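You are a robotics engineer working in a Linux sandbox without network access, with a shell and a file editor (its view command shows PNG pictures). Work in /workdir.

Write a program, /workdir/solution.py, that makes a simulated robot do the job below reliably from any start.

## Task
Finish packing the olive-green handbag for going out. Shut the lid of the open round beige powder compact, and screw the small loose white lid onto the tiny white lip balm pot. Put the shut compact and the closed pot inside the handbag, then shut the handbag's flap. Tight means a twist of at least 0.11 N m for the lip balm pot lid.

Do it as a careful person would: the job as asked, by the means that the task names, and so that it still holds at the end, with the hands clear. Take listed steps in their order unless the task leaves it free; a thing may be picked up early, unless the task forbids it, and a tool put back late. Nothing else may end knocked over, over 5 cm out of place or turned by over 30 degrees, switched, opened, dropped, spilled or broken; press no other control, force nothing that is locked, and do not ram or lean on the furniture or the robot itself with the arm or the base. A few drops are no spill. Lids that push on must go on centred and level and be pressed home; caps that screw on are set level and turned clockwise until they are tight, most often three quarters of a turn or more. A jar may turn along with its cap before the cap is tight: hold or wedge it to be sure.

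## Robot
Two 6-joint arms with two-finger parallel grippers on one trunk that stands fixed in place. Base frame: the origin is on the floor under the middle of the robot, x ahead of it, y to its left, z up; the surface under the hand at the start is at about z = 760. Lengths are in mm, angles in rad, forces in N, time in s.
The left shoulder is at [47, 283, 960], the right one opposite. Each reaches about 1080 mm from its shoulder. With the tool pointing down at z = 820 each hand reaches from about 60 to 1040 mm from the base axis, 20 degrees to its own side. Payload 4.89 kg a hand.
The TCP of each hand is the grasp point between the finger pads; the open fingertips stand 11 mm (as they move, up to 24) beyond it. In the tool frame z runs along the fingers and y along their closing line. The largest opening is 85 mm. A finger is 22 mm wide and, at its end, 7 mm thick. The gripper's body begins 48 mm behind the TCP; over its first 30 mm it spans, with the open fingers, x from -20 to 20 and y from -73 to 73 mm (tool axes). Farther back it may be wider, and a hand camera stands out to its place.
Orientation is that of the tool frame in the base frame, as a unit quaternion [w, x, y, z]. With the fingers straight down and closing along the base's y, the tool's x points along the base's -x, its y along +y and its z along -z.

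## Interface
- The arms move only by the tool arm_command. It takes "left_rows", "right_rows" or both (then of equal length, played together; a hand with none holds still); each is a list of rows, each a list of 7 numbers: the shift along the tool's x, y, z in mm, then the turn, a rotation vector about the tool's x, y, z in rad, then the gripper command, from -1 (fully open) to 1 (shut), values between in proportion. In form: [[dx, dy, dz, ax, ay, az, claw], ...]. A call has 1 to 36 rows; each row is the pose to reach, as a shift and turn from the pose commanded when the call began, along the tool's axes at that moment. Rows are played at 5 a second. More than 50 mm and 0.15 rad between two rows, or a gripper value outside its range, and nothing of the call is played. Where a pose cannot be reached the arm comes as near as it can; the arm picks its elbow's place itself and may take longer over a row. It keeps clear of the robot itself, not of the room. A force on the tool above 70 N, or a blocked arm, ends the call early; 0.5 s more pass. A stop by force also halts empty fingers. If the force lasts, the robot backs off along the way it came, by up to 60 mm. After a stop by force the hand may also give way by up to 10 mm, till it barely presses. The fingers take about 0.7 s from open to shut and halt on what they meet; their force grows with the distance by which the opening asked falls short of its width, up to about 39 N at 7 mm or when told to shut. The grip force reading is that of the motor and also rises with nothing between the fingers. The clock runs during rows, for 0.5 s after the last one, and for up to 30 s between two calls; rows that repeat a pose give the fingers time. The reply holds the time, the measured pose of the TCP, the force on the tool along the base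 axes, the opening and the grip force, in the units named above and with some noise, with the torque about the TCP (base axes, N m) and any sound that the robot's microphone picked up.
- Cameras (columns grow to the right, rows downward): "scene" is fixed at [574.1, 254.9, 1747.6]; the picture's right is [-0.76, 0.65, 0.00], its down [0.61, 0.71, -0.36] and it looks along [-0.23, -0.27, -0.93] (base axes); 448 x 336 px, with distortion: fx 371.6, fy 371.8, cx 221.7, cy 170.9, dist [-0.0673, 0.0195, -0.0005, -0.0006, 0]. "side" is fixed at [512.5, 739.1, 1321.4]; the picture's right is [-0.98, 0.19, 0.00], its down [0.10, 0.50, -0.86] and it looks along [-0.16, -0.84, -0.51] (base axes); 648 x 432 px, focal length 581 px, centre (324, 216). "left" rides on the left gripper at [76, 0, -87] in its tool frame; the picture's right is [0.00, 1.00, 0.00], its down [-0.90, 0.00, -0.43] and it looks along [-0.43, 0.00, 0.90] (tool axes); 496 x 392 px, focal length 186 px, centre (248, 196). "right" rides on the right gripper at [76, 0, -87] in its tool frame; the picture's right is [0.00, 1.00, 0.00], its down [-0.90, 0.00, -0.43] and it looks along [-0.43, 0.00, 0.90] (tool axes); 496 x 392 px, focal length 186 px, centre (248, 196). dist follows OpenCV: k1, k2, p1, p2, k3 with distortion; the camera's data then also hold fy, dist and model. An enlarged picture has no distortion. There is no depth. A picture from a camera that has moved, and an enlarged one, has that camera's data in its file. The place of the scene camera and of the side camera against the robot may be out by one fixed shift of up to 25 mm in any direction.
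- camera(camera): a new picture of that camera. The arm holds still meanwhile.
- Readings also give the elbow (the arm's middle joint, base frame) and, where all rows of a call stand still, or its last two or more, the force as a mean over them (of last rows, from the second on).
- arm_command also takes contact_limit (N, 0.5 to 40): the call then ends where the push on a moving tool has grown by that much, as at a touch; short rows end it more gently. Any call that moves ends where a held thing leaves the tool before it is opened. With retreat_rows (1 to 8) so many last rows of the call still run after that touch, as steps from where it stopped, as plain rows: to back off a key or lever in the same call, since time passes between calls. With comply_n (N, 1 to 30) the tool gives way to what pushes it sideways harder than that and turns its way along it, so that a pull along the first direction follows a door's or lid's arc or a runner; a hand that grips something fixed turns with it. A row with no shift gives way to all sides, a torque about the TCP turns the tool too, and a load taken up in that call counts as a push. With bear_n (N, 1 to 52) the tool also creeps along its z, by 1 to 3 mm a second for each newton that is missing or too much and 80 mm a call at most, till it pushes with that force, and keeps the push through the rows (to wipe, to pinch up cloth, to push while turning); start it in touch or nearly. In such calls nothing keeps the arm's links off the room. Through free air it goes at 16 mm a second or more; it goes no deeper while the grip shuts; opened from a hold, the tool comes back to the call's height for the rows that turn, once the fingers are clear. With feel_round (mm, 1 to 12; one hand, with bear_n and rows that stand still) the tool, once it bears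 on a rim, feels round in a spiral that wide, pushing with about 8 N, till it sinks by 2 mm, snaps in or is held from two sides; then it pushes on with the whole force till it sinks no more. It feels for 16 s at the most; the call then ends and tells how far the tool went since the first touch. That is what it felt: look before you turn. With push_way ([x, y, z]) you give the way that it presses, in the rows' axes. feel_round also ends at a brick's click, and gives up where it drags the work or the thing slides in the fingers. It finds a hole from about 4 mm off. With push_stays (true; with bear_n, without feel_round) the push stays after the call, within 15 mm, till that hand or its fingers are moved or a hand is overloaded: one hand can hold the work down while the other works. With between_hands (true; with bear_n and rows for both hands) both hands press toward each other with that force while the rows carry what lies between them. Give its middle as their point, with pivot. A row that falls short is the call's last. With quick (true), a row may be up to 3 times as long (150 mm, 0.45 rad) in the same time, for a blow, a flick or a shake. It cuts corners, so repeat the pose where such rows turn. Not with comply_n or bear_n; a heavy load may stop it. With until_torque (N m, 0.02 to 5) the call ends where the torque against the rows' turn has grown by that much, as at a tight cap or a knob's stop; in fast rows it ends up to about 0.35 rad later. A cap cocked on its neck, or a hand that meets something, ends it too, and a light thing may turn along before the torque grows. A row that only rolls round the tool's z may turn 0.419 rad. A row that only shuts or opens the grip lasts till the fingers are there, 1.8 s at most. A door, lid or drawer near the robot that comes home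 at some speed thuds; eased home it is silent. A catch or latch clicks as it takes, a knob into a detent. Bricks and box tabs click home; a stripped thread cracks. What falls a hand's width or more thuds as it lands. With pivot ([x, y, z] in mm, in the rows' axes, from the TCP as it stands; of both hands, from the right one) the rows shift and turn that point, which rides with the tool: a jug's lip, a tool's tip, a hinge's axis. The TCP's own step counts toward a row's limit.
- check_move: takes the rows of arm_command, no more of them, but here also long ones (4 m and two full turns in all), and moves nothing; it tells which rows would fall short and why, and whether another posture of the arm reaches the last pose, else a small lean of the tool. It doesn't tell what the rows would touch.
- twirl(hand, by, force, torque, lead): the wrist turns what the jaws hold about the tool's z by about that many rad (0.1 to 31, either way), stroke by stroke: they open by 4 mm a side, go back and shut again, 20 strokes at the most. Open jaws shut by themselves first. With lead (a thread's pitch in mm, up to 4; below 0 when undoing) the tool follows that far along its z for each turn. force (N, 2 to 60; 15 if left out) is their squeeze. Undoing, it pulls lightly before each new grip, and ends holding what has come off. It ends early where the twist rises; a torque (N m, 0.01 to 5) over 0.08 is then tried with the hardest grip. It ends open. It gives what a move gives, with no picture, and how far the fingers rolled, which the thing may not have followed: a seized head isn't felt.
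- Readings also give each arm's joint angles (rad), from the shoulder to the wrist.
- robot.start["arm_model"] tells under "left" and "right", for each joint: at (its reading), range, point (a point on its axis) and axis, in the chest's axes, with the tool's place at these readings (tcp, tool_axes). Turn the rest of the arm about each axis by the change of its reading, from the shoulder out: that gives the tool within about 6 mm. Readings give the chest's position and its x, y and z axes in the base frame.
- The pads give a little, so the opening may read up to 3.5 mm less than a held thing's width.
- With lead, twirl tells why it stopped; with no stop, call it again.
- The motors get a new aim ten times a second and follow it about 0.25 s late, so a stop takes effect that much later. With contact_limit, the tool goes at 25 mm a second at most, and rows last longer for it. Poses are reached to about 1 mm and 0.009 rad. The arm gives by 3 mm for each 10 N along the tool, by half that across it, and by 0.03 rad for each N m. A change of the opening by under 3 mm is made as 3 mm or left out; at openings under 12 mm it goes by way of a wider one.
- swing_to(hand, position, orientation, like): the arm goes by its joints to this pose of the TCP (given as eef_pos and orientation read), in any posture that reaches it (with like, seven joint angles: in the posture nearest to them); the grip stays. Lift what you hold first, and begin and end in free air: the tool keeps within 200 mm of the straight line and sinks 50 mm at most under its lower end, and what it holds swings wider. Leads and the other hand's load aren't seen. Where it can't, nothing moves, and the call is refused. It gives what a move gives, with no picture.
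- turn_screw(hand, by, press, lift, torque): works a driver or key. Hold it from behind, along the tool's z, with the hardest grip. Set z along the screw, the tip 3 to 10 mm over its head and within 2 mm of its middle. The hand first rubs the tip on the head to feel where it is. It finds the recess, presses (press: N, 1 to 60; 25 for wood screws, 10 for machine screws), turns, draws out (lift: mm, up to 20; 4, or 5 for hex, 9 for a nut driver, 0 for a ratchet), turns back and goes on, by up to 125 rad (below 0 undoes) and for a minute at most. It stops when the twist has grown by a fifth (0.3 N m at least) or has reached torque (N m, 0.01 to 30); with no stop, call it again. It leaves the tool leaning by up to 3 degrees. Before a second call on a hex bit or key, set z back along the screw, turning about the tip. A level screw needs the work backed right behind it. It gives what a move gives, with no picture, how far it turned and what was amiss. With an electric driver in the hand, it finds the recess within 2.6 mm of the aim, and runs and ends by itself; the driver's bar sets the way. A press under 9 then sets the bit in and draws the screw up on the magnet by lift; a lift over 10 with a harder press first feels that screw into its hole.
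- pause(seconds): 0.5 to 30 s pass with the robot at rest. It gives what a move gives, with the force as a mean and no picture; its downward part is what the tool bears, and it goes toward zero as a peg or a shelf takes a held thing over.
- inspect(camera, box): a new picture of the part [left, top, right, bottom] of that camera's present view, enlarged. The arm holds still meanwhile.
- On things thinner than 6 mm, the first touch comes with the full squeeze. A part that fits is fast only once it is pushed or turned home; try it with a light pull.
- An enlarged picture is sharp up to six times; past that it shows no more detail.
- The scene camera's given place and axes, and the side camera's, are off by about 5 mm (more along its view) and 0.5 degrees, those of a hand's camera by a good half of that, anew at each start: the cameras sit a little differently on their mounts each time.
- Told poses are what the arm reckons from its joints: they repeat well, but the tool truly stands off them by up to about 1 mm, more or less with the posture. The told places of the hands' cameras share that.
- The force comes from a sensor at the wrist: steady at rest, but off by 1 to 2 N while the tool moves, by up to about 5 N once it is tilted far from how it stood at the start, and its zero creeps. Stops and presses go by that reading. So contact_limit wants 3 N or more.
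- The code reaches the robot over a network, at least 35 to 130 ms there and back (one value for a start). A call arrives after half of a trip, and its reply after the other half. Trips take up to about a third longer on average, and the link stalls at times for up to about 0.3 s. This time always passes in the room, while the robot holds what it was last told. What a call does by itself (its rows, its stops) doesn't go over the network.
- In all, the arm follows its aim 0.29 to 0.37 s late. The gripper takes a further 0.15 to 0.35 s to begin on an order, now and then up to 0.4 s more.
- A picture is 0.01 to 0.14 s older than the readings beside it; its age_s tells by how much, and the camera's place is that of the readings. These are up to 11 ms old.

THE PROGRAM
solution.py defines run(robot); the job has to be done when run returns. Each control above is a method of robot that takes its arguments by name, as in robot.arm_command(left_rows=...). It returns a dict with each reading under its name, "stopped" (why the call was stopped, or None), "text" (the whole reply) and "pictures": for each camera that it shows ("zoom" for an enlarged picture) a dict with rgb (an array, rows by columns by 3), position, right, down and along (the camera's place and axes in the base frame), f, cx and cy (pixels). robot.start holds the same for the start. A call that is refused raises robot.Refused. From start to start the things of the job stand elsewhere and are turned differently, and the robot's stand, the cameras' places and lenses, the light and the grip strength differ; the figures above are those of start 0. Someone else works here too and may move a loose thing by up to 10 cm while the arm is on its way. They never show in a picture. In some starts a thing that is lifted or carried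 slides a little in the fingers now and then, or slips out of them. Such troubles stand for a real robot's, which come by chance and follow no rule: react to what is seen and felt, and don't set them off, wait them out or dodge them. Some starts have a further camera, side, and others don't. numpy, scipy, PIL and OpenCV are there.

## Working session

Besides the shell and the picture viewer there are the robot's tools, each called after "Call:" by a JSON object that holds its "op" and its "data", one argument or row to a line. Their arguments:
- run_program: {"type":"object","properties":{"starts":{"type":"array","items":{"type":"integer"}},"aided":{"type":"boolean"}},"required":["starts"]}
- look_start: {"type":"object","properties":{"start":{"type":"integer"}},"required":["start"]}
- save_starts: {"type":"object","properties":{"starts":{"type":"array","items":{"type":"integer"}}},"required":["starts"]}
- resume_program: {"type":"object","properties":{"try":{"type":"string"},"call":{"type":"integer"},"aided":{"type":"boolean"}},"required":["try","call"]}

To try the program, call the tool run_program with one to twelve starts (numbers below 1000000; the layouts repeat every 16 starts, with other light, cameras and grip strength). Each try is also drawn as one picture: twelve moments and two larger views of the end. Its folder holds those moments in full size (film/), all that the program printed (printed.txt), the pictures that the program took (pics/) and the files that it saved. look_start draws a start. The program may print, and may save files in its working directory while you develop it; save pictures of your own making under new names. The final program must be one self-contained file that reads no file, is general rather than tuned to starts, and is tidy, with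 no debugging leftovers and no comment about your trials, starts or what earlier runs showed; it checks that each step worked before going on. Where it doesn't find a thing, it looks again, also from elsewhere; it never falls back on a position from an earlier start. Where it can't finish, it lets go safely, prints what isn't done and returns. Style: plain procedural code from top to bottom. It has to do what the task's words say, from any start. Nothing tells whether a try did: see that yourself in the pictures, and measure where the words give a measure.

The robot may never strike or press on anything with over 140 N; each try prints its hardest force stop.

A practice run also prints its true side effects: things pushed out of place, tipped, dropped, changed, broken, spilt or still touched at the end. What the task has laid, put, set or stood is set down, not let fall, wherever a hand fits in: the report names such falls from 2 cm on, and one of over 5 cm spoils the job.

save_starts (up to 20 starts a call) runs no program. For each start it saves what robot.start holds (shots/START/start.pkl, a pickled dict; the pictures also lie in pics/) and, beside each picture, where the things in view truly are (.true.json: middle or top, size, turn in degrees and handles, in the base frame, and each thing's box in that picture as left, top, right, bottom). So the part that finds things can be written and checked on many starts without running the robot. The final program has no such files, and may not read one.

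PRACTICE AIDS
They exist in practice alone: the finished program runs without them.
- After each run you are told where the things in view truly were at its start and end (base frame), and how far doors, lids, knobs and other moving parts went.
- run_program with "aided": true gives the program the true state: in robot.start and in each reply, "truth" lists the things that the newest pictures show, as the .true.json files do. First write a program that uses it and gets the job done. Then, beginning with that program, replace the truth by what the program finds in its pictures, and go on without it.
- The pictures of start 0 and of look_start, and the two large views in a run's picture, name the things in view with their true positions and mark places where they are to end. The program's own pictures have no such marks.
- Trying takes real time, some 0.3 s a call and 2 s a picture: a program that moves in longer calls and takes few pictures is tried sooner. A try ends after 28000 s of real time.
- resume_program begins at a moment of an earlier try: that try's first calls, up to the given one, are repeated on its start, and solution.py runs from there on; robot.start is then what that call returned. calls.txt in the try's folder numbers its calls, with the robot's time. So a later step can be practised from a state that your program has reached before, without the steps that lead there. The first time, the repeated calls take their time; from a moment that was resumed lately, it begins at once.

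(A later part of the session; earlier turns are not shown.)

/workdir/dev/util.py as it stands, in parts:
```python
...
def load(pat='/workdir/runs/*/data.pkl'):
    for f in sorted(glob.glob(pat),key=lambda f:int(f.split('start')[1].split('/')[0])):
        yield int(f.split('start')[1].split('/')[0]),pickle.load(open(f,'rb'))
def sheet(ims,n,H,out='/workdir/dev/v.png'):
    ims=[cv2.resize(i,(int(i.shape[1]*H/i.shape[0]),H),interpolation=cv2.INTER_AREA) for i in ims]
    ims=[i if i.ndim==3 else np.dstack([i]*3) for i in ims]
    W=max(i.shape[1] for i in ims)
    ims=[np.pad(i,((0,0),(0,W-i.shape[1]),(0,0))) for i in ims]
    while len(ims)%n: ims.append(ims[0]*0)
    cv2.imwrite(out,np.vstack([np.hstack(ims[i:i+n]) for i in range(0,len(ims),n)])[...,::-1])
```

```bash
cd /workdir; ls; ls dev runs; cat dev/base.py
```

```text
dev
pics
runs
shots
solution.py
start0
dev:
base.py
collect.py
geo.py
ins.py
m.py
m_left.png
m_right.png
m_scene.png
m_side.png
mont.py
summ.py
truth.py
util.py
v.png

runs:
002_start0
003_start5
004_start0
005_start0
006_start0
007_start0
008_start0
009_start3
010_start0
011_start0
012_start16
012_start17
012_start18
012_start19
013_start20
013_start21
013_start22
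013_start23
013_start24
013_start25
013_start26
013_start27
013_start28
013_start29
013_start30
013_start31
import numpy as np, cv2, pickle, time, os
from scipy.spatial.transform import Rotation as Rot

S = {}
def upd(r):
    S['r'] = r
    return r
def pose(h):
    r = S['r']; q = r[h+'_orientation']
    return np.array(r[h+'_eef_pos'], float), Rot.from_quat([q[1], q[2], q[3], q[0]]).as_matrix()
def down(yaw, tilt=0.0, roll=0.0):
    return Rot.from_euler('z', yaw).as_matrix() @ np.diag([-1., 1, -1]) @ Rot.from_euler('y', tilt).as_matrix() @ Rot.from_euler('x', roll).as_matrix()
def quat(R):
    q = Rot.from_matrix(R).as_quat(); return [float(q[3]), float(q[0]), float(q[1]), float(q[2])]
G = {'left': -1.0, 'right': -1.0}
def claw(w): return float(np.clip(1 - 2*w/85, -1, 1))
def move(robot, h, p, R=None, g=None, step=45, astep=0.14, hold=0, **kw):
    p0, R0 = pose(h)
    if R is None: R = R0
    if g is not None: G[h] = g
    d = R0.T @ (np.array(p, float) - p0); a = Rot.from_matrix(R0.T @ R).as_rotvec()
    n = max(1, int(np.ceil(max(np.linalg.norm(d)/step, np.linalg.norm(a)/astep))))
    n = min(n, 36-hold)
    rows = [[*map(float, d*i/n), *map(float, a*i/n), G[h]] for i in range(1, n+1)]
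    rows += [rows[-1]]*hold
    return upd(robot.arm_command(**{h+'_rows': rows}, **kw))
def show(h, tag=''):
    r = S['r']
    print(tag, 't', r['clock'], r[h+'_eef_pos'], 'F', r[h+'_contact_force'], 'M', r[h+'_moment'], 'o', r[h+'_opening'], r[h+'_finger_force'], r['stopped'], r.get('sound'))
def proj(c, P):
    d = np.asarray(P, float) - c['position']; z = d @ c['along']
    return np.stack([c['cx'] + c['f']*(d @ c['right'])/z, c['cy'] + c['f']*(d @ c['down'])/z], -1)
def zoomat(robot, cam, c, P, rad):
    u, v = proj(c, P); s = rad*c['f']/((np.asarray(P)-c['position'])@c['along'])
    H, W = c['rgb'].shape[:2]
    return robot.inspect(camera=cam, box=[max(0,int(u-s)), max(0,int(v-s)), min(W,int(u+s)), min(H,int(v+s))])['pictures']['zoom']
def rectify(c, o, a, b, ra, rb, s=3, grid=20):
    A, B = np.meshgrid(np.arange(ra[0], ra[1], 1/s), np.arange(rb[0], rb[1], 1/s))
    uv = proj(c, np.asarray(o) + A[..., None]*np.asarray(a) + B[..., None]*np.asarray(b)).astype(np.float32) - 0.5
    im = cv2.remap(cv2.cvtColor(c['rgb'], cv2.COLOR_RGB2BGR), uv[..., 0], uv[..., 1], cv2.INTER_CUBIC)
    if grid:
        ov = im.copy()
        for x in range(int(np.ceil(ra[0]/grid))*grid, ra[1], grid):
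            cv2.line(ov, (int((x-ra[0])*s), 0), (int((x-ra[0])*s), im.shape[0]), (0, 255, 0), 1)
        for y in range(int(np.ceil(rb[0]/grid))*grid, rb[1], grid):
            cv2.line(ov, (0, int((y-rb[0])*s)), (im.shape[1], int((y-rb[0])*s)), (0, 255, 0), 1)
        im = cv2.addWeighted(im, .75, ov, .25, 0)
        for x in range(int(np.ceil(ra[0]/grid))*grid, ra[1], grid): cv2.putText(im, str(x), (int((x-ra[0])*s), 10), 0, .35, (0, 0, 255))
        for y in range(int(np.ceil(rb[0]/grid))*grid, rb[1], grid): cv2.putText(im, str(y), (0, int((y-rb[0])*s)), 0, .35, (0, 0, 255))
    return im
def tr(robot,names,cam='right'):
    r=robot.camera(camera=cam)
    print('   ',[(t['name'],t.get('centre'),t.get('yaw'),t.get('tilt'),t.get('now')) for t in r['truth'] if any(n in t['name'] for n in names) and 'top' not in t])
SIDE={'right':1,'left':-1}
def ik(h,p,R):
    s=SIDE[h]; B=np.array([60,-420*s,960.]); z=R[:,2]
    W=np.asarray(p)-242*z; d=W-B
    psi=np.arctan2(d[1],d[0])-np.arcsin(s*134/np.hypot(d[0],d[1]))
    u=np.array([np.cos(psi),np.sin(psi),0]); n=np.array([-u[1],u[0],0])
    a=np.cross(z,n); a/=np.linalg.norm(a)
    w=d-100*a; r,hh=w@u,w[2]
    q3=np.arccos(np.clip((r*r+hh*hh-425**2-392**2)/(2*425*392),-1,1))
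    q1=np.arctan2(r,hh)-np.arctan2(392*np.sin(q3),425+392*np.cos(q3))
    q4=q1+q3-np.arctan2(-a[2],a@u)
    q6=s*np.arctan2(np.cross(-a,R[:,0])@z,-a@R[:,0])
    return np.array([s*psi,q1,0,q3,q4,np.arccos(s*z@n),q6])
def go(robot,h,p,R=None,g=None,step=45,astep=0.13,hold=2,**kw):
    p0,R0=pose(h); p=np.array(p,float)
    if R is None: R=R0
    if g is not None: G[h]=g
    ax=np.cross(R0[:,2],R[:,2]); sw=ax/max(np.linalg.norm(ax),1e-9)*np.arctan2(np.linalg.norm(ax),R0[:,2]@R[:,2])
    M=(Rot.from_rotvec(sw).as_matrix()@R0).T@R; tw=np.arctan2(M[1,0],M[0,0])
    want=SIDE[h]*(ik(h,p,R)[6]-S['r'][h+'_joint angles'][6])
    tw+=2*np.pi*np.round((want-tw)/(2*np.pi))
    n=max(1,int(np.ceil(max(np.linalg.norm(p-p0)/step,np.hypot(np.linalg.norm(sw),tw)/astep))))
    way=[(p0+(p-p0)*i/n,Rot.from_rotvec(sw*i/n).as_matrix()@R0@Rot.from_euler('z',tw*i/n).as_matrix()) for i in range(1,n+1)]
    return follow(robot,h,way,hold,**kw)
def follow(robot,h,way,hold=2,**kw):
    for k in range(0,len(way),30):
        p0,R0=pose(h)
        rows=[[*map(float,R0.T@(p-p0)),*map(float,Rot.from_matrix(R0.T@R).as_rotvec()),G[h]] for p,R in way[k:k+30]]
        r=upd(robot.arm_command(**{h+'_rows':rows+[rows[-1]]*hold},**kw))
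        if r['stopped']: break
    return r
Z=np.array([0,0,1.])
```

```bash
cd /workdir; cat dev/geo.py; cat dev/ins.py; cat dev/util.py dev/truth.py dev/m.py; sed -n '/^def run/,$p' dev/collect.py
```

```text
import numpy as np
from scipy.spatial.transform import Rotation as Rot
Z=np.array([0,0,1.]); TABLE=760
SIDE={'right':1,'left':-1}
def tip(w): return float(np.interp(w,[0,27,40,55,68,85],[24,24,23,20.5,17,11]))
def chain(a,b,r,gap=5):
    n=int(np.linalg.norm(np.subtract(b,a))/max(gap,r))+2
    return np.c_[np.linspace(a,b,n),np.full(n,r)]
def hand_balls(w):
    t,y=tip(w),w/2
    ey,ez=np.interp(w,[0,27,68,85],[55,60,63,64]),np.interp(w,[0,27,68,85],[-65,-71,-83,-89])
    q=[chain((7.5,y+3.5,t-3.5),(7.5,y+3.5,t-37),3.5),chain((4.5,y+8.5,t-11),(4.5,y+8.5,t-40),4.5),
       chain((9,y+26,t-50),(9,ey,ez),7),chain((12.5,y+8,t-44),(12.5,13,-78),7),chain((10,0,-58),(10,20,-58),10),chain((10,20,-58),(10,32,-88),10),
       chain((7,y+8,t-44),(7,y+26,t-50),7)]
    q=np.vstack(q); q=np.vstack([q,q*[-1,1,1,1]])
    cube=[(64,-95),(87,-86),(95,-104),(75,-114)]
    e=[chain((a[0],12,a[1]),(b[0],12,b[1]),1.5) for a,b in zip(cube,cube[1:]+cube[:1])]+[chain((x,0,z),(x,12,z),1.5) for x,z in cube]
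    e+=[chain((-42,14,-85.5),(-42,14,-120),1.5),chain((-42,14,-85.5),(-22,14,-85.5),1.5)]
    q=np.vstack([q]+e); q=np.vstack([q,q*[1,-1,1,1]])
    a=np.linspace(0,2*np.pi,24,endpoint=False)
    ring=[np.c_[(37.5-r)*np.cos(a),(37.5-r)*np.sin(a),a*0+z,a*0+r] for z,r in((-106,4),(-118,10))]
    return np.vstack([q,*ring,chain((37,0,-122),(69,0,-107),5.5),chain((0,0,-140),(0,0,-160),37.5),chain((0,0,-175),(0,0,-260),41)])
def arm(h,p,R):
    s=SIDE[h]; B=np.array([60,-420*s,960.]); z=R[...,2]; x=R[...,0]
    W=p-242*z; d=W-B
    psi=np.arctan2(d[:,1],d[:,0])-np.arcsin(np.clip(s*134/np.hypot(d[:,0],d[:,1]),-1,1))
    u=np.c_[np.cos(psi),np.sin(psi),0*psi]; n=np.cross(Z,u)
    a=np.cross(z,n); sn=np.linalg.norm(a,axis=1); a/=sn[:,None]
    w=d-100*a; r,hh=(w*u).sum(1),w[:,2]
    q3=np.arccos(np.clip((r*r+hh*hh-425**2-392**2)/(2*425*392),-1,1))
    q1=np.arctan2(r,hh)-np.arctan2(392*np.sin(q3),425+392*np.cos(q3))
    roll=np.arctan2((np.cross(x,a)*z).sum(1),-(a*x).sum(1))
    ok=(q3>0.3)&(q3<2.8)&(abs(roll)<3.0)&(sn>0.35)
    W1=W-100*a; F=W1-s*127*n; E=B+425*(np.sin(q1)[:,None]*u+np.cos(q1)[:,None]*Z)+7*s*n
    pts=np.concatenate([np.linspace(W,W-122*a,7,axis=1),np.linspace(W1,F-s*22*n,8,axis=1),np.linspace(F,E,14,axis=1)],1)
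    return ok,roll,pts
def rbox(x,y,hx,hy,r):
    a,b=abs(x)-hx+r,abs(y)-hy+r
    return np.hypot(np.maximum(a,0),np.maximum(b,0))+np.minimum(np.maximum(a,b),0)-r
def ext(a,b): return np.hypot(np.maximum(a,0),np.maximum(b,0))+np.minimum(np.maximum(a,b),0)
def bag_gap(bag,P,ang=np.radians(150)):
    c,s=np.cos(bag[2]),np.sin(bag[2]); dx,dy,z=P[...,0]-bag[0],P[...,1]-bag[1],P[...,2]-TABLE
    x,y=c*dx+s*dy,c*dy-s*dx
    wall=ext(abs(rbox(x,y,115.5,45.5,28))-2,z-140)
    u=-(y-48.5)*np.cos(ang)+(z-143)*np.sin(ang); v=(y-48.5)*np.sin(ang)+(z-143)*np.cos(ang)
    top=ext(rbox(x,u-49,121,51,0),abs(v)-3.5)
    front=ext(np.maximum(rbox(x,v,121,88,32),v),abs(u-98)-3.5)
    handle=ext(np.maximum(rbox(x,v,62,54,45),-v),abs(u-49)-7)
    return np.minimum(np.minimum(wall,top),np.minimum(front,handle))
from geo import *
import json,itertools,time,sys
def truth(s):
    T={}
    import glob
    for f in glob.glob(f'../shots/{s}/pics/*.true.json'):
        for t in json.load(open(f))['things']: T[t['name']+('_top' if 'top' in t else '')]=t
    return T
def best(bag,h,w,hang,rad,ht,xs):
    B=hand_balls(w+6); B=B[B[:,2]<-30]
    a=np.linspace(0,2*np.pi,12,endpoint=False); foot=tip(w)+hang
    B=np.vstack([B]+[np.c_[rad*np.cos(a),rad*np.sin(a),a*0+z,a*0] for z in(foot,foot-ht)])
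    Rb=Rot.from_euler('z',bag[2]).as_matrix(); R0=np.array([[0,-1,0],[-1,0,0],[0,0,-1.]])
    g=np.array(list(itertools.product(xs,np.arange(-3,(40-rad)+1,3 if rad>20 else 6),[0,3,6,9,12,16,20],[-24,-16,-8,0,8,16,24],[-8,0,8])),float)
    R=Rb@Rot.from_euler('zyx',g[:,[4,3,2]],degrees=True).as_matrix()@R0
    res=[]
    for dz in range(0,50,4):
        P=np.c_[g[:,0],g[:,1],0*g[:,0]+766+dz]@Rb.T+[bag[0],bag[1],0]-R[:,:,2]*foot
        ok,_,pts=arm(h,P,R); ok&=arm(h,P+[0,0,160],R)[0]
        ok&=rad*np.sqrt(1-np.minimum(R[:,2,2]**2,1))<=dz+2
        ok&=bag_gap(bag,pts).min(1)-40>6
        i=np.nonzero(ok)[0]
        if not len(i): continue
        c=(bag_gap(bag,P[i,None]+B[:,:3]@R[i].transpose(0,2,1))-B[:,3]).min(1)
        if c.max()>2.4: return dz,g[i[c.argmax()]].astype(int).tolist()
    return None
if __name__=='__main__':
  for s in range(16):
    t=truth(s)['olive handbag_top']; bag=(*t['top'][:2],np.radians(t['yaw']))
    print(s,t['top'][:2],t['yaw'])
    for h in('left','right'):
        print('   ',h,'compact',best(bag,h,68,6,34,21,[-70,-50,-35,-20]),best(bag,h,68,6,34,21,[70,50,35,20]),'pot',best(bag,h,27,12,13.5,25,[-70,-50,-35,-20]),best(bag,h,27,12,13.5,25,[70,50,35,20]),flush=True)
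import pickle,glob,cv2,numpy as np
def load(pat='/workdir/runs/*/data.pkl'):
    for f in sorted(glob.glob(pat),key=lambda f:int(f.split('start')[1].split('/')[0])):
        yield int(f.split('start')[1].split('/')[0]),pickle.load(open(f,'rb'))
def sheet(ims,n,H,out='/workdir/dev/v.png'):
    ims=[cv2.resize(i,(int(i.shape[1]*H/i.shape[0]),H),interpolation=cv2.INTER_AREA) for i in ims]
    ims=[i if i.ndim==3 else np.dstack([i]*3) for i in ims]
    W=max(i.shape[1] for i in ims)
    ims=[np.pad(i,((0,0),(0,W-i.shape[1]),(0,0))) for i in ims]
    while len(ims)%n: ims.append(ims[0]*0)
    cv2.imwrite(out,np.vstack([np.hstack(ims[i:i+n]) for i in range(0,len(ims),n)])[...,::-1])
import json,glob
def truth(s):
    T={}
    for f in glob.glob(f'/workdir/shots/{s%16}/pics/*.true.json'):
        for t in json.load(open(f))['things']:
            if t['name']=='powder compact' and t['size'][0]<67: continue
            T[t['name']+('_top' if 'top' in t else '')]=t
    return T
import sys,cv2,numpy as np,os
# m.py out ncols height files...
out,n,H=sys.argv[1],int(sys.argv[2]),int(sys.argv[3])
ims=[]
for f in sys.argv[4:]:
    im=cv2.imread(f); im=cv2.resize(im,(int(im.shape[1]*H/im.shape[0]),H),interpolation=cv2.INTER_AREA if H<im.shape[0] else cv2.INTER_CUBIC)
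    p=f.split('/')
    cv2.putText(im,(p[1] if p[0]=='runs' else '')+' '+p[-1][:-4],(3,12),0,0.4,(0,255,255),1); ims.append(im)
W=max(i.shape[1] for i in ims)
ims=[np.pad(i,((0,0),(0,W-i.shape[1]),(0,0))) for i in ims]
while len(ims)%n: ims.append(ims[0]*0)
cv2.imwrite(out,np.vstack([np.hstack(ims[i:i+n]) for i in range(0,len(ims),n)]))
def run(robot):
    upd(robot.start); D={'start':robot.start}
    for t in robot.start['truth']:
        if t['name']=='powder compact' and t['size'][0]<67: continue
        T[t['name']+('_top' if 'top' in t else '')]=t
    t=T['olive handbag_top']; bag=(*t['top'][:2],np.radians(t['yaw']))
    LID={573:(360,10),490:(360,-90),556:(360,10),441:(310,-40),569:(310,-40),593:(360,-40),564:(310,-40),372:(360,10),437:(360,10),600:(360,-40),405:(310,-90),526:(310,-40),648:(360,-40),669:(360,-40),568:(360,10),360:(310,-90)}
    T.setdefault('lip balm pot lid',{'centre':[*LID[min(LID,key=lambda k:abs(k-bag[0]))],765]})
    go(robot,'right',[400,-450,1220],down(0))
    D['fingers_right']=[snap(robot,'right',b) for b in([118,220,206,290],[290,220,378,290])]
    go(robot,'left',[min(bag[0]+36,660),bag[1],1220],down(0))
    D['bagfull']=snap(robot,'left',[0,0,496,392])
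    D['bag']=zat(robot,'left',[bag[0],bag[1],920],220)
    go(robot,'left',[400,480,1220],down(0))
    D['fingers_left']=[snap(robot,'left',b) for b in([118,220,206,290],[290,220,378,290])]
    go(robot,'right',[510,-170,1200],down(0))
    D['full']=snap(robot,'right',[0,0,496,392])
    D['tiles']=[zat(robot,'right',[x,y,760],150) for x in (390,650) for y in(-430,-150,130)]
    for k,n in(('lid','lip balm pot lid'),('pot','lip balm pot'),('compact','powder compact')):
        if n in T: D['far_'+k]=zat(robot,'right',T[n]['centre'],20)
    B=hand_balls(45); rng=np.random.default_rng(int(bag[0]))
    for k,n,z,N in(('lid','lip balm pot lid',850,3),('pot','lip balm pot',850,2),('compact','powder compact',930,2)):
        D['near_'+k]=[]
        if n not in T: continue
        P=np.array(T[n]['centre'],float); P[2]=z
        y0=rng.uniform(-2.2,-1.2)
        for yaw in y0+np.arange(N)*2.0:
            R=down(yaw)
            Ps=P+np.arange(0,300,10)[:,None]*Z
            ok,_,pts=arm('right',Ps,np.tile(R,(len(Ps),1,1)))
            if not ok[0] or bag_gap(bag,pts).min()<50 or (bag_gap(bag,Ps[:,None]+B[:,:3]@R.T)-B[:,3]).min()<8: continue
            p,_=pose('right'); go(robot,'right',[p[0],p[1],1100],None,claw(45),hold=0)
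            go(robot,'right',[P[0],P[1],1100],R,hold=0); go(robot,'right',P,R)
            D['near_'+k].append(zat(robot,'right',[P[0],P[1],772 if z<900 else 790],30 if z<900 else 85))
    pickle.dump(D,open('data.pkl','wb'))
```

```bash
cd /workdir; python3 dev/m.py dev/v.png 4 336 $(for i in $(seq 0 15); do ls shots/$i/pics/*scene.png; done)
```

```text
(no output)
```

View /workdir/dev/v.png

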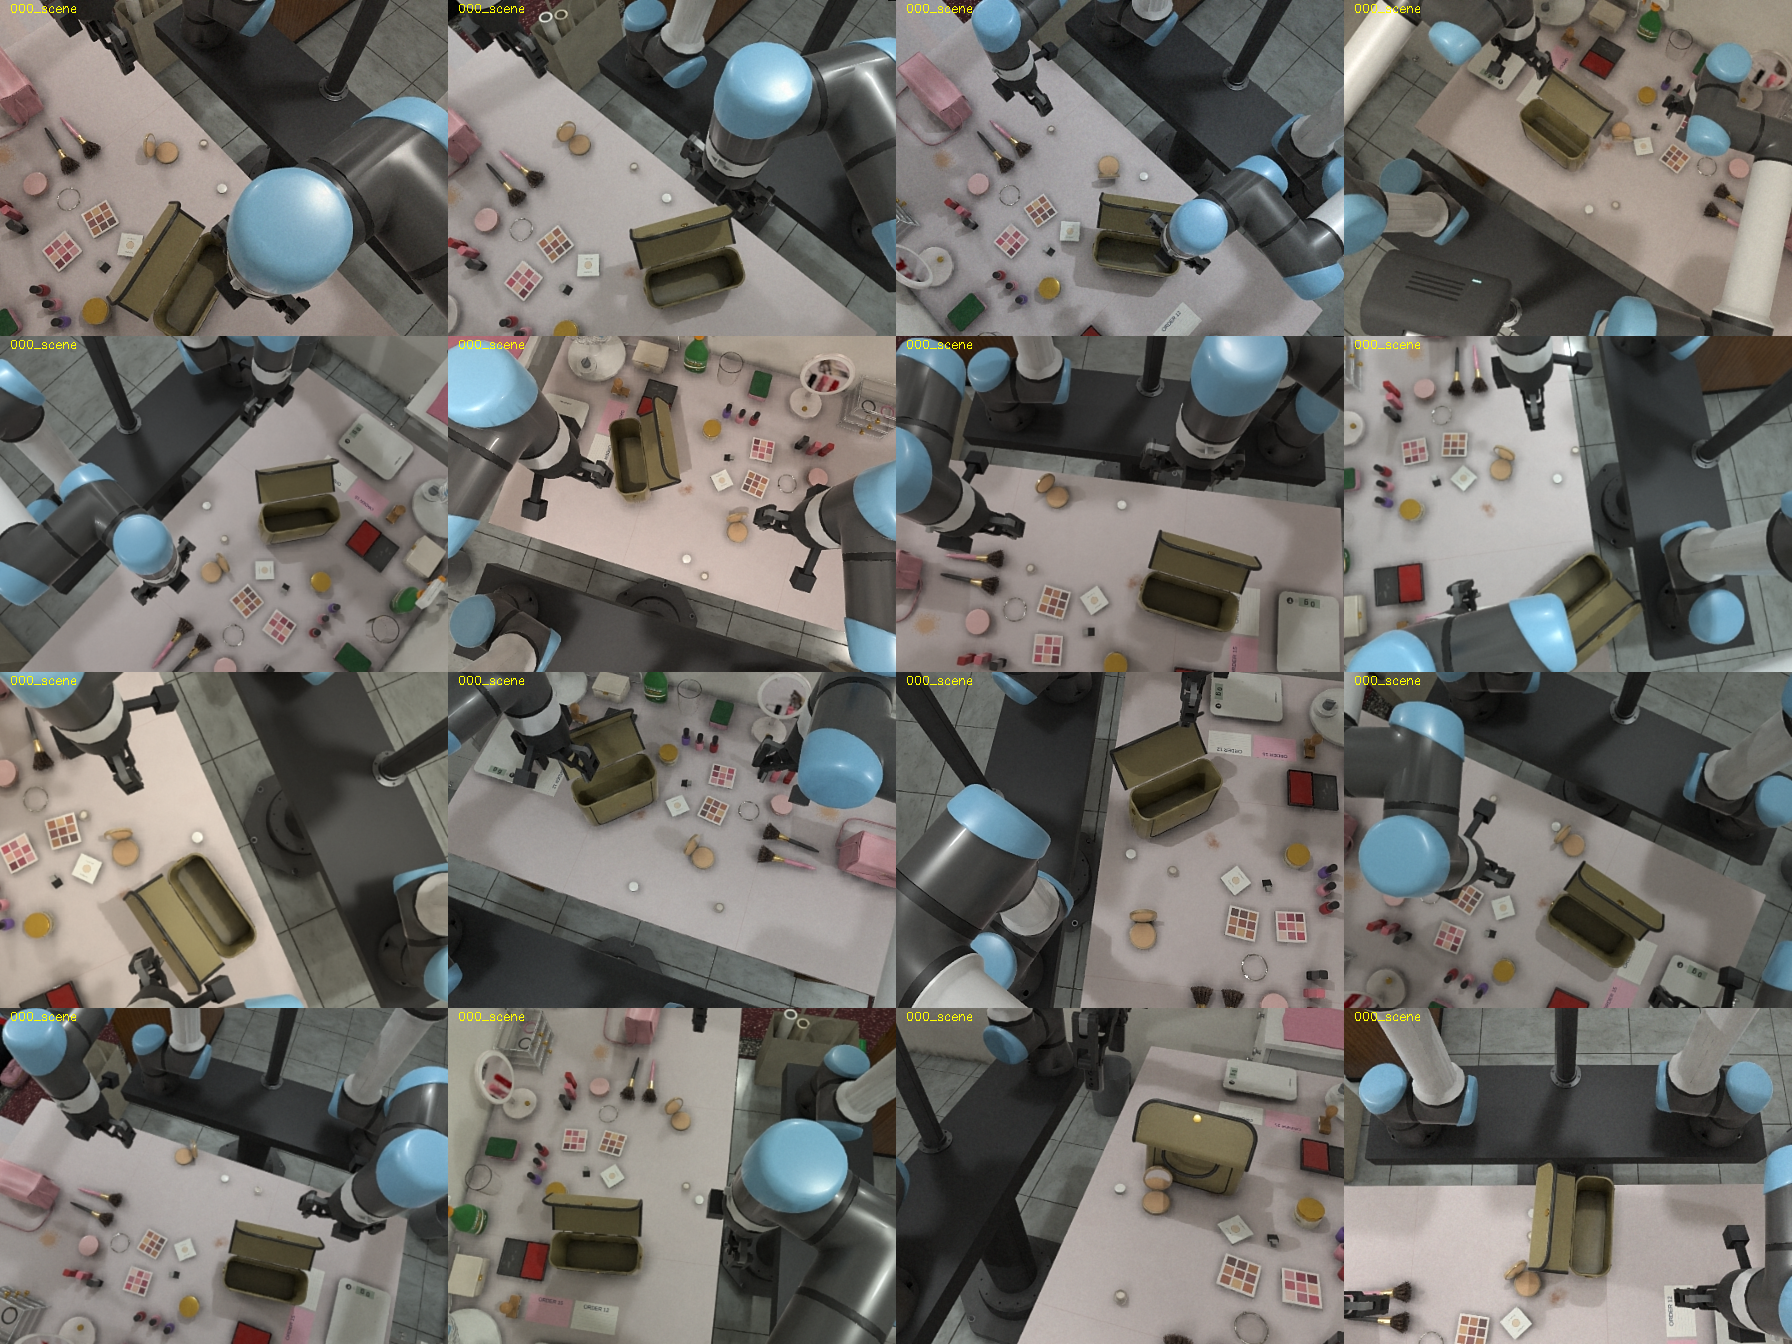

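```bash
cd /workdir/dev; cat > t.py <<'E'
from util import *
ims=[]
for s,D in load():
    if s in (19,20,22,26):
        ims+= [p['rgb'] for p in D['fingers_right']+D['fingers_left']]
        print(s,[ (p['rgb'].shape,round(p['f'],1),p['cx'],p['cy']) for p in D['fingers_right']], D['fingers_right'][0].keys())
sheet(ims,4,340)
E
python3 t.py
```

```text
19 [((392, 496, 3), 1039.9, 729.6, -134.4), ((392, 496, 3), 1039.9, -233.6, -134.4)] dict_keys(['position', 'right', 'down', 'along', 'f', 'cx', 'cy', 'age_s', 'rgb', 'pose', 'hand', 'opening', 'truth'])
20 [((392, 496, 3), 1039.9, 729.6, -134.4), ((392, 496, 3), 1039.9, -233.6, -134.4)] dict_keys(['position', 'right', 'down', 'along', 'f', 'cx', 'cy', 'age_s', 'rgb', 'pose', 'hand', 'opening', 'truth'])
22 [((392, 496, 3), 1039.9, 729.6, -134.4), ((392, 496, 3), 1039.9, -233.6, -134.4)] dict_keys(['position', 'right', 'down', 'along', 'f', 'cx', 'cy', 'age_s', 'rgb', 'pose', 'hand', 'opening', 'truth'])
26 [((392, 496, 3), 1039.9, 729.6, -134.4), ((392, 496, 3), 1039.9, -233.6, -134.4)] dict_keys(['position', 'right', 'down', 'along', 'f', 'cx', 'cy', 'age_s', 'rgb', 'pose', 'hand', 'opening', 'truth'])
```

View /workdir/dev/v.png

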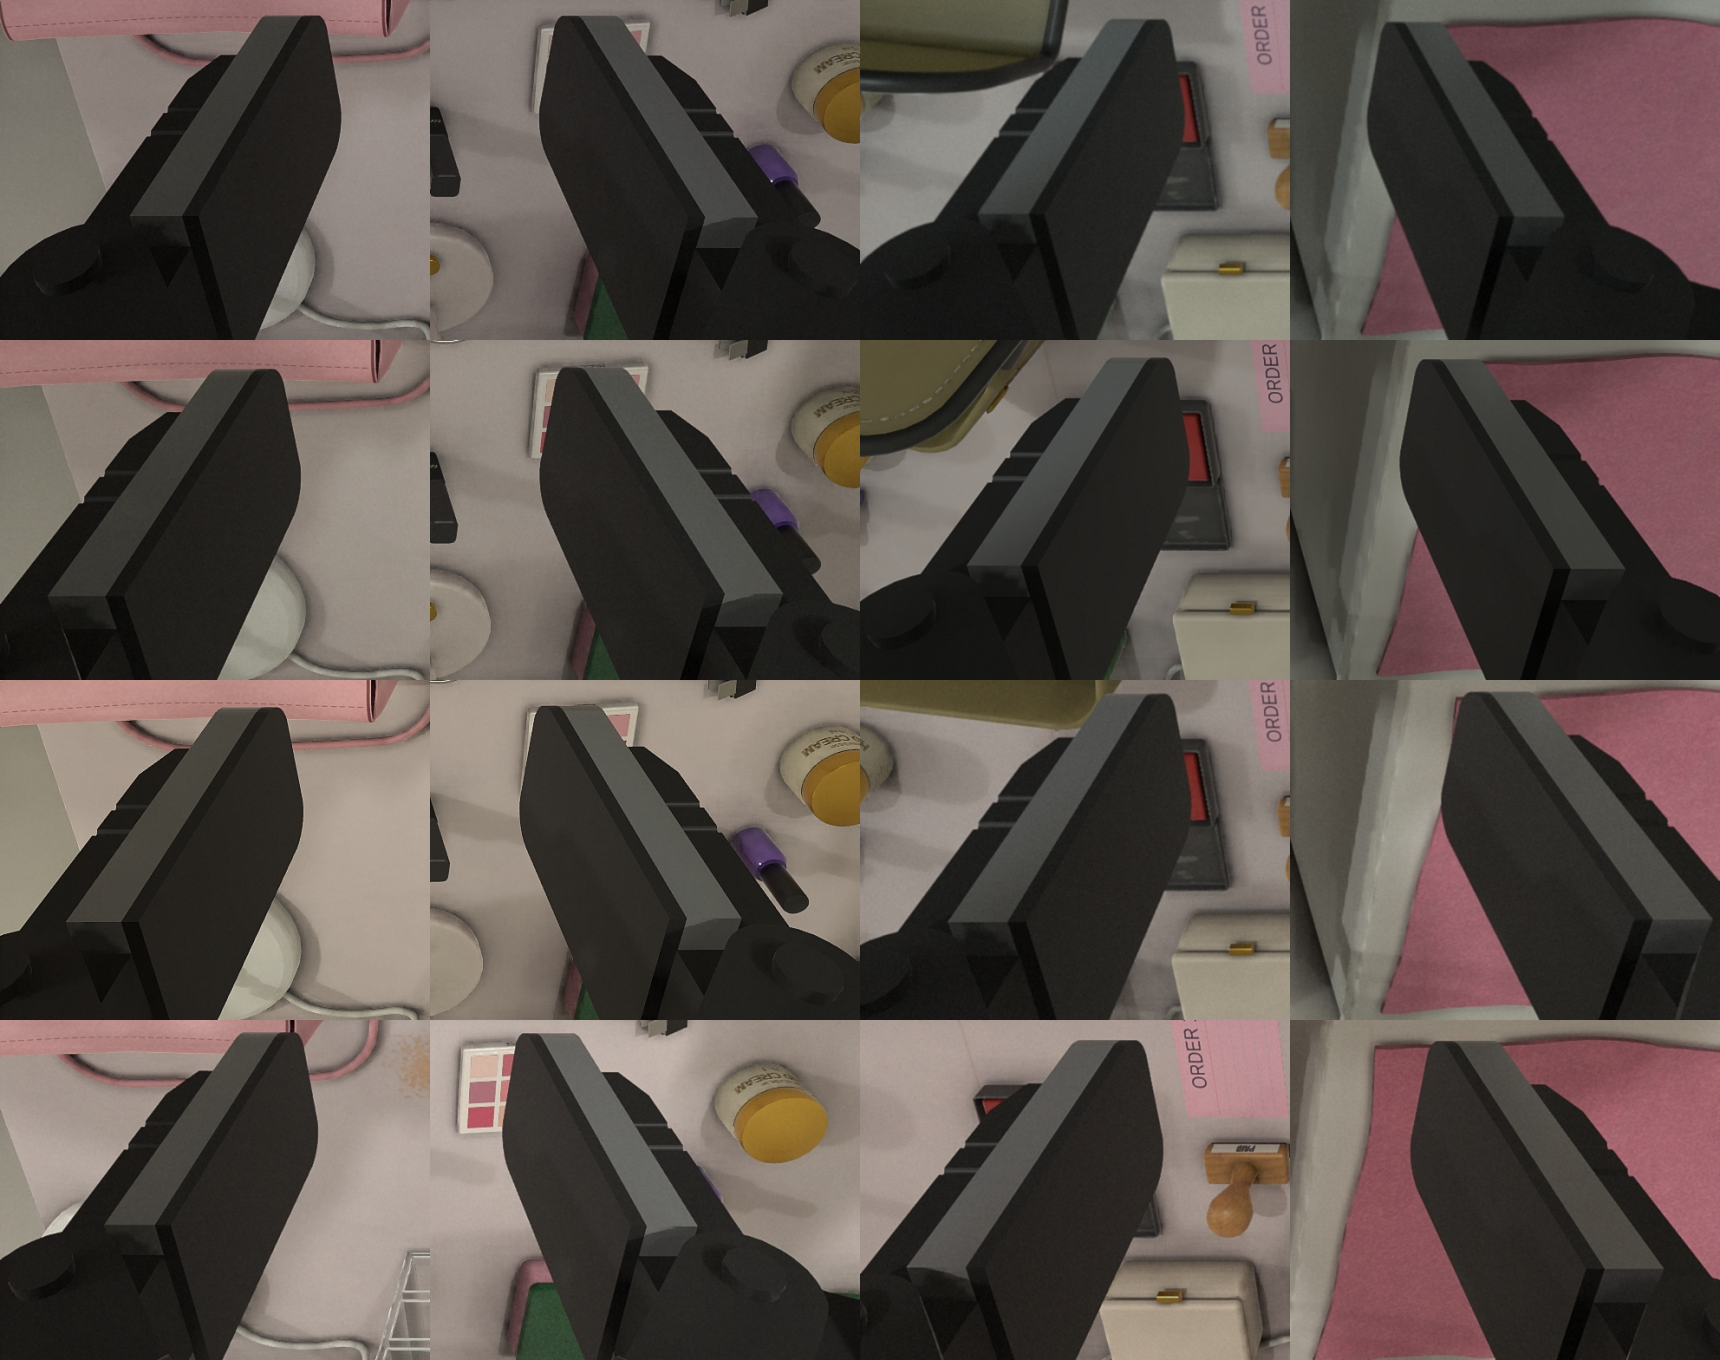

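```bash
cd /workdir/dev; cat > t.py <<'E'
from util import *
ims=[]
for s,D in load():
    if s in (20,24,26):
        ims+= [p['rgb'] for p in [D['full'],D['bag']]+D['tiles']]
sheet(ims,4,300)
ims=[]
for s,D in load():
    ims+= [p['rgb'] for p in D['near_pot'][:1]+D['near_compact'][:1]+D['near_lid'][:1]]
sheet(ims[:30],6,240,'v2.png')
E
python3 t.py
```

```text
(no output)
```

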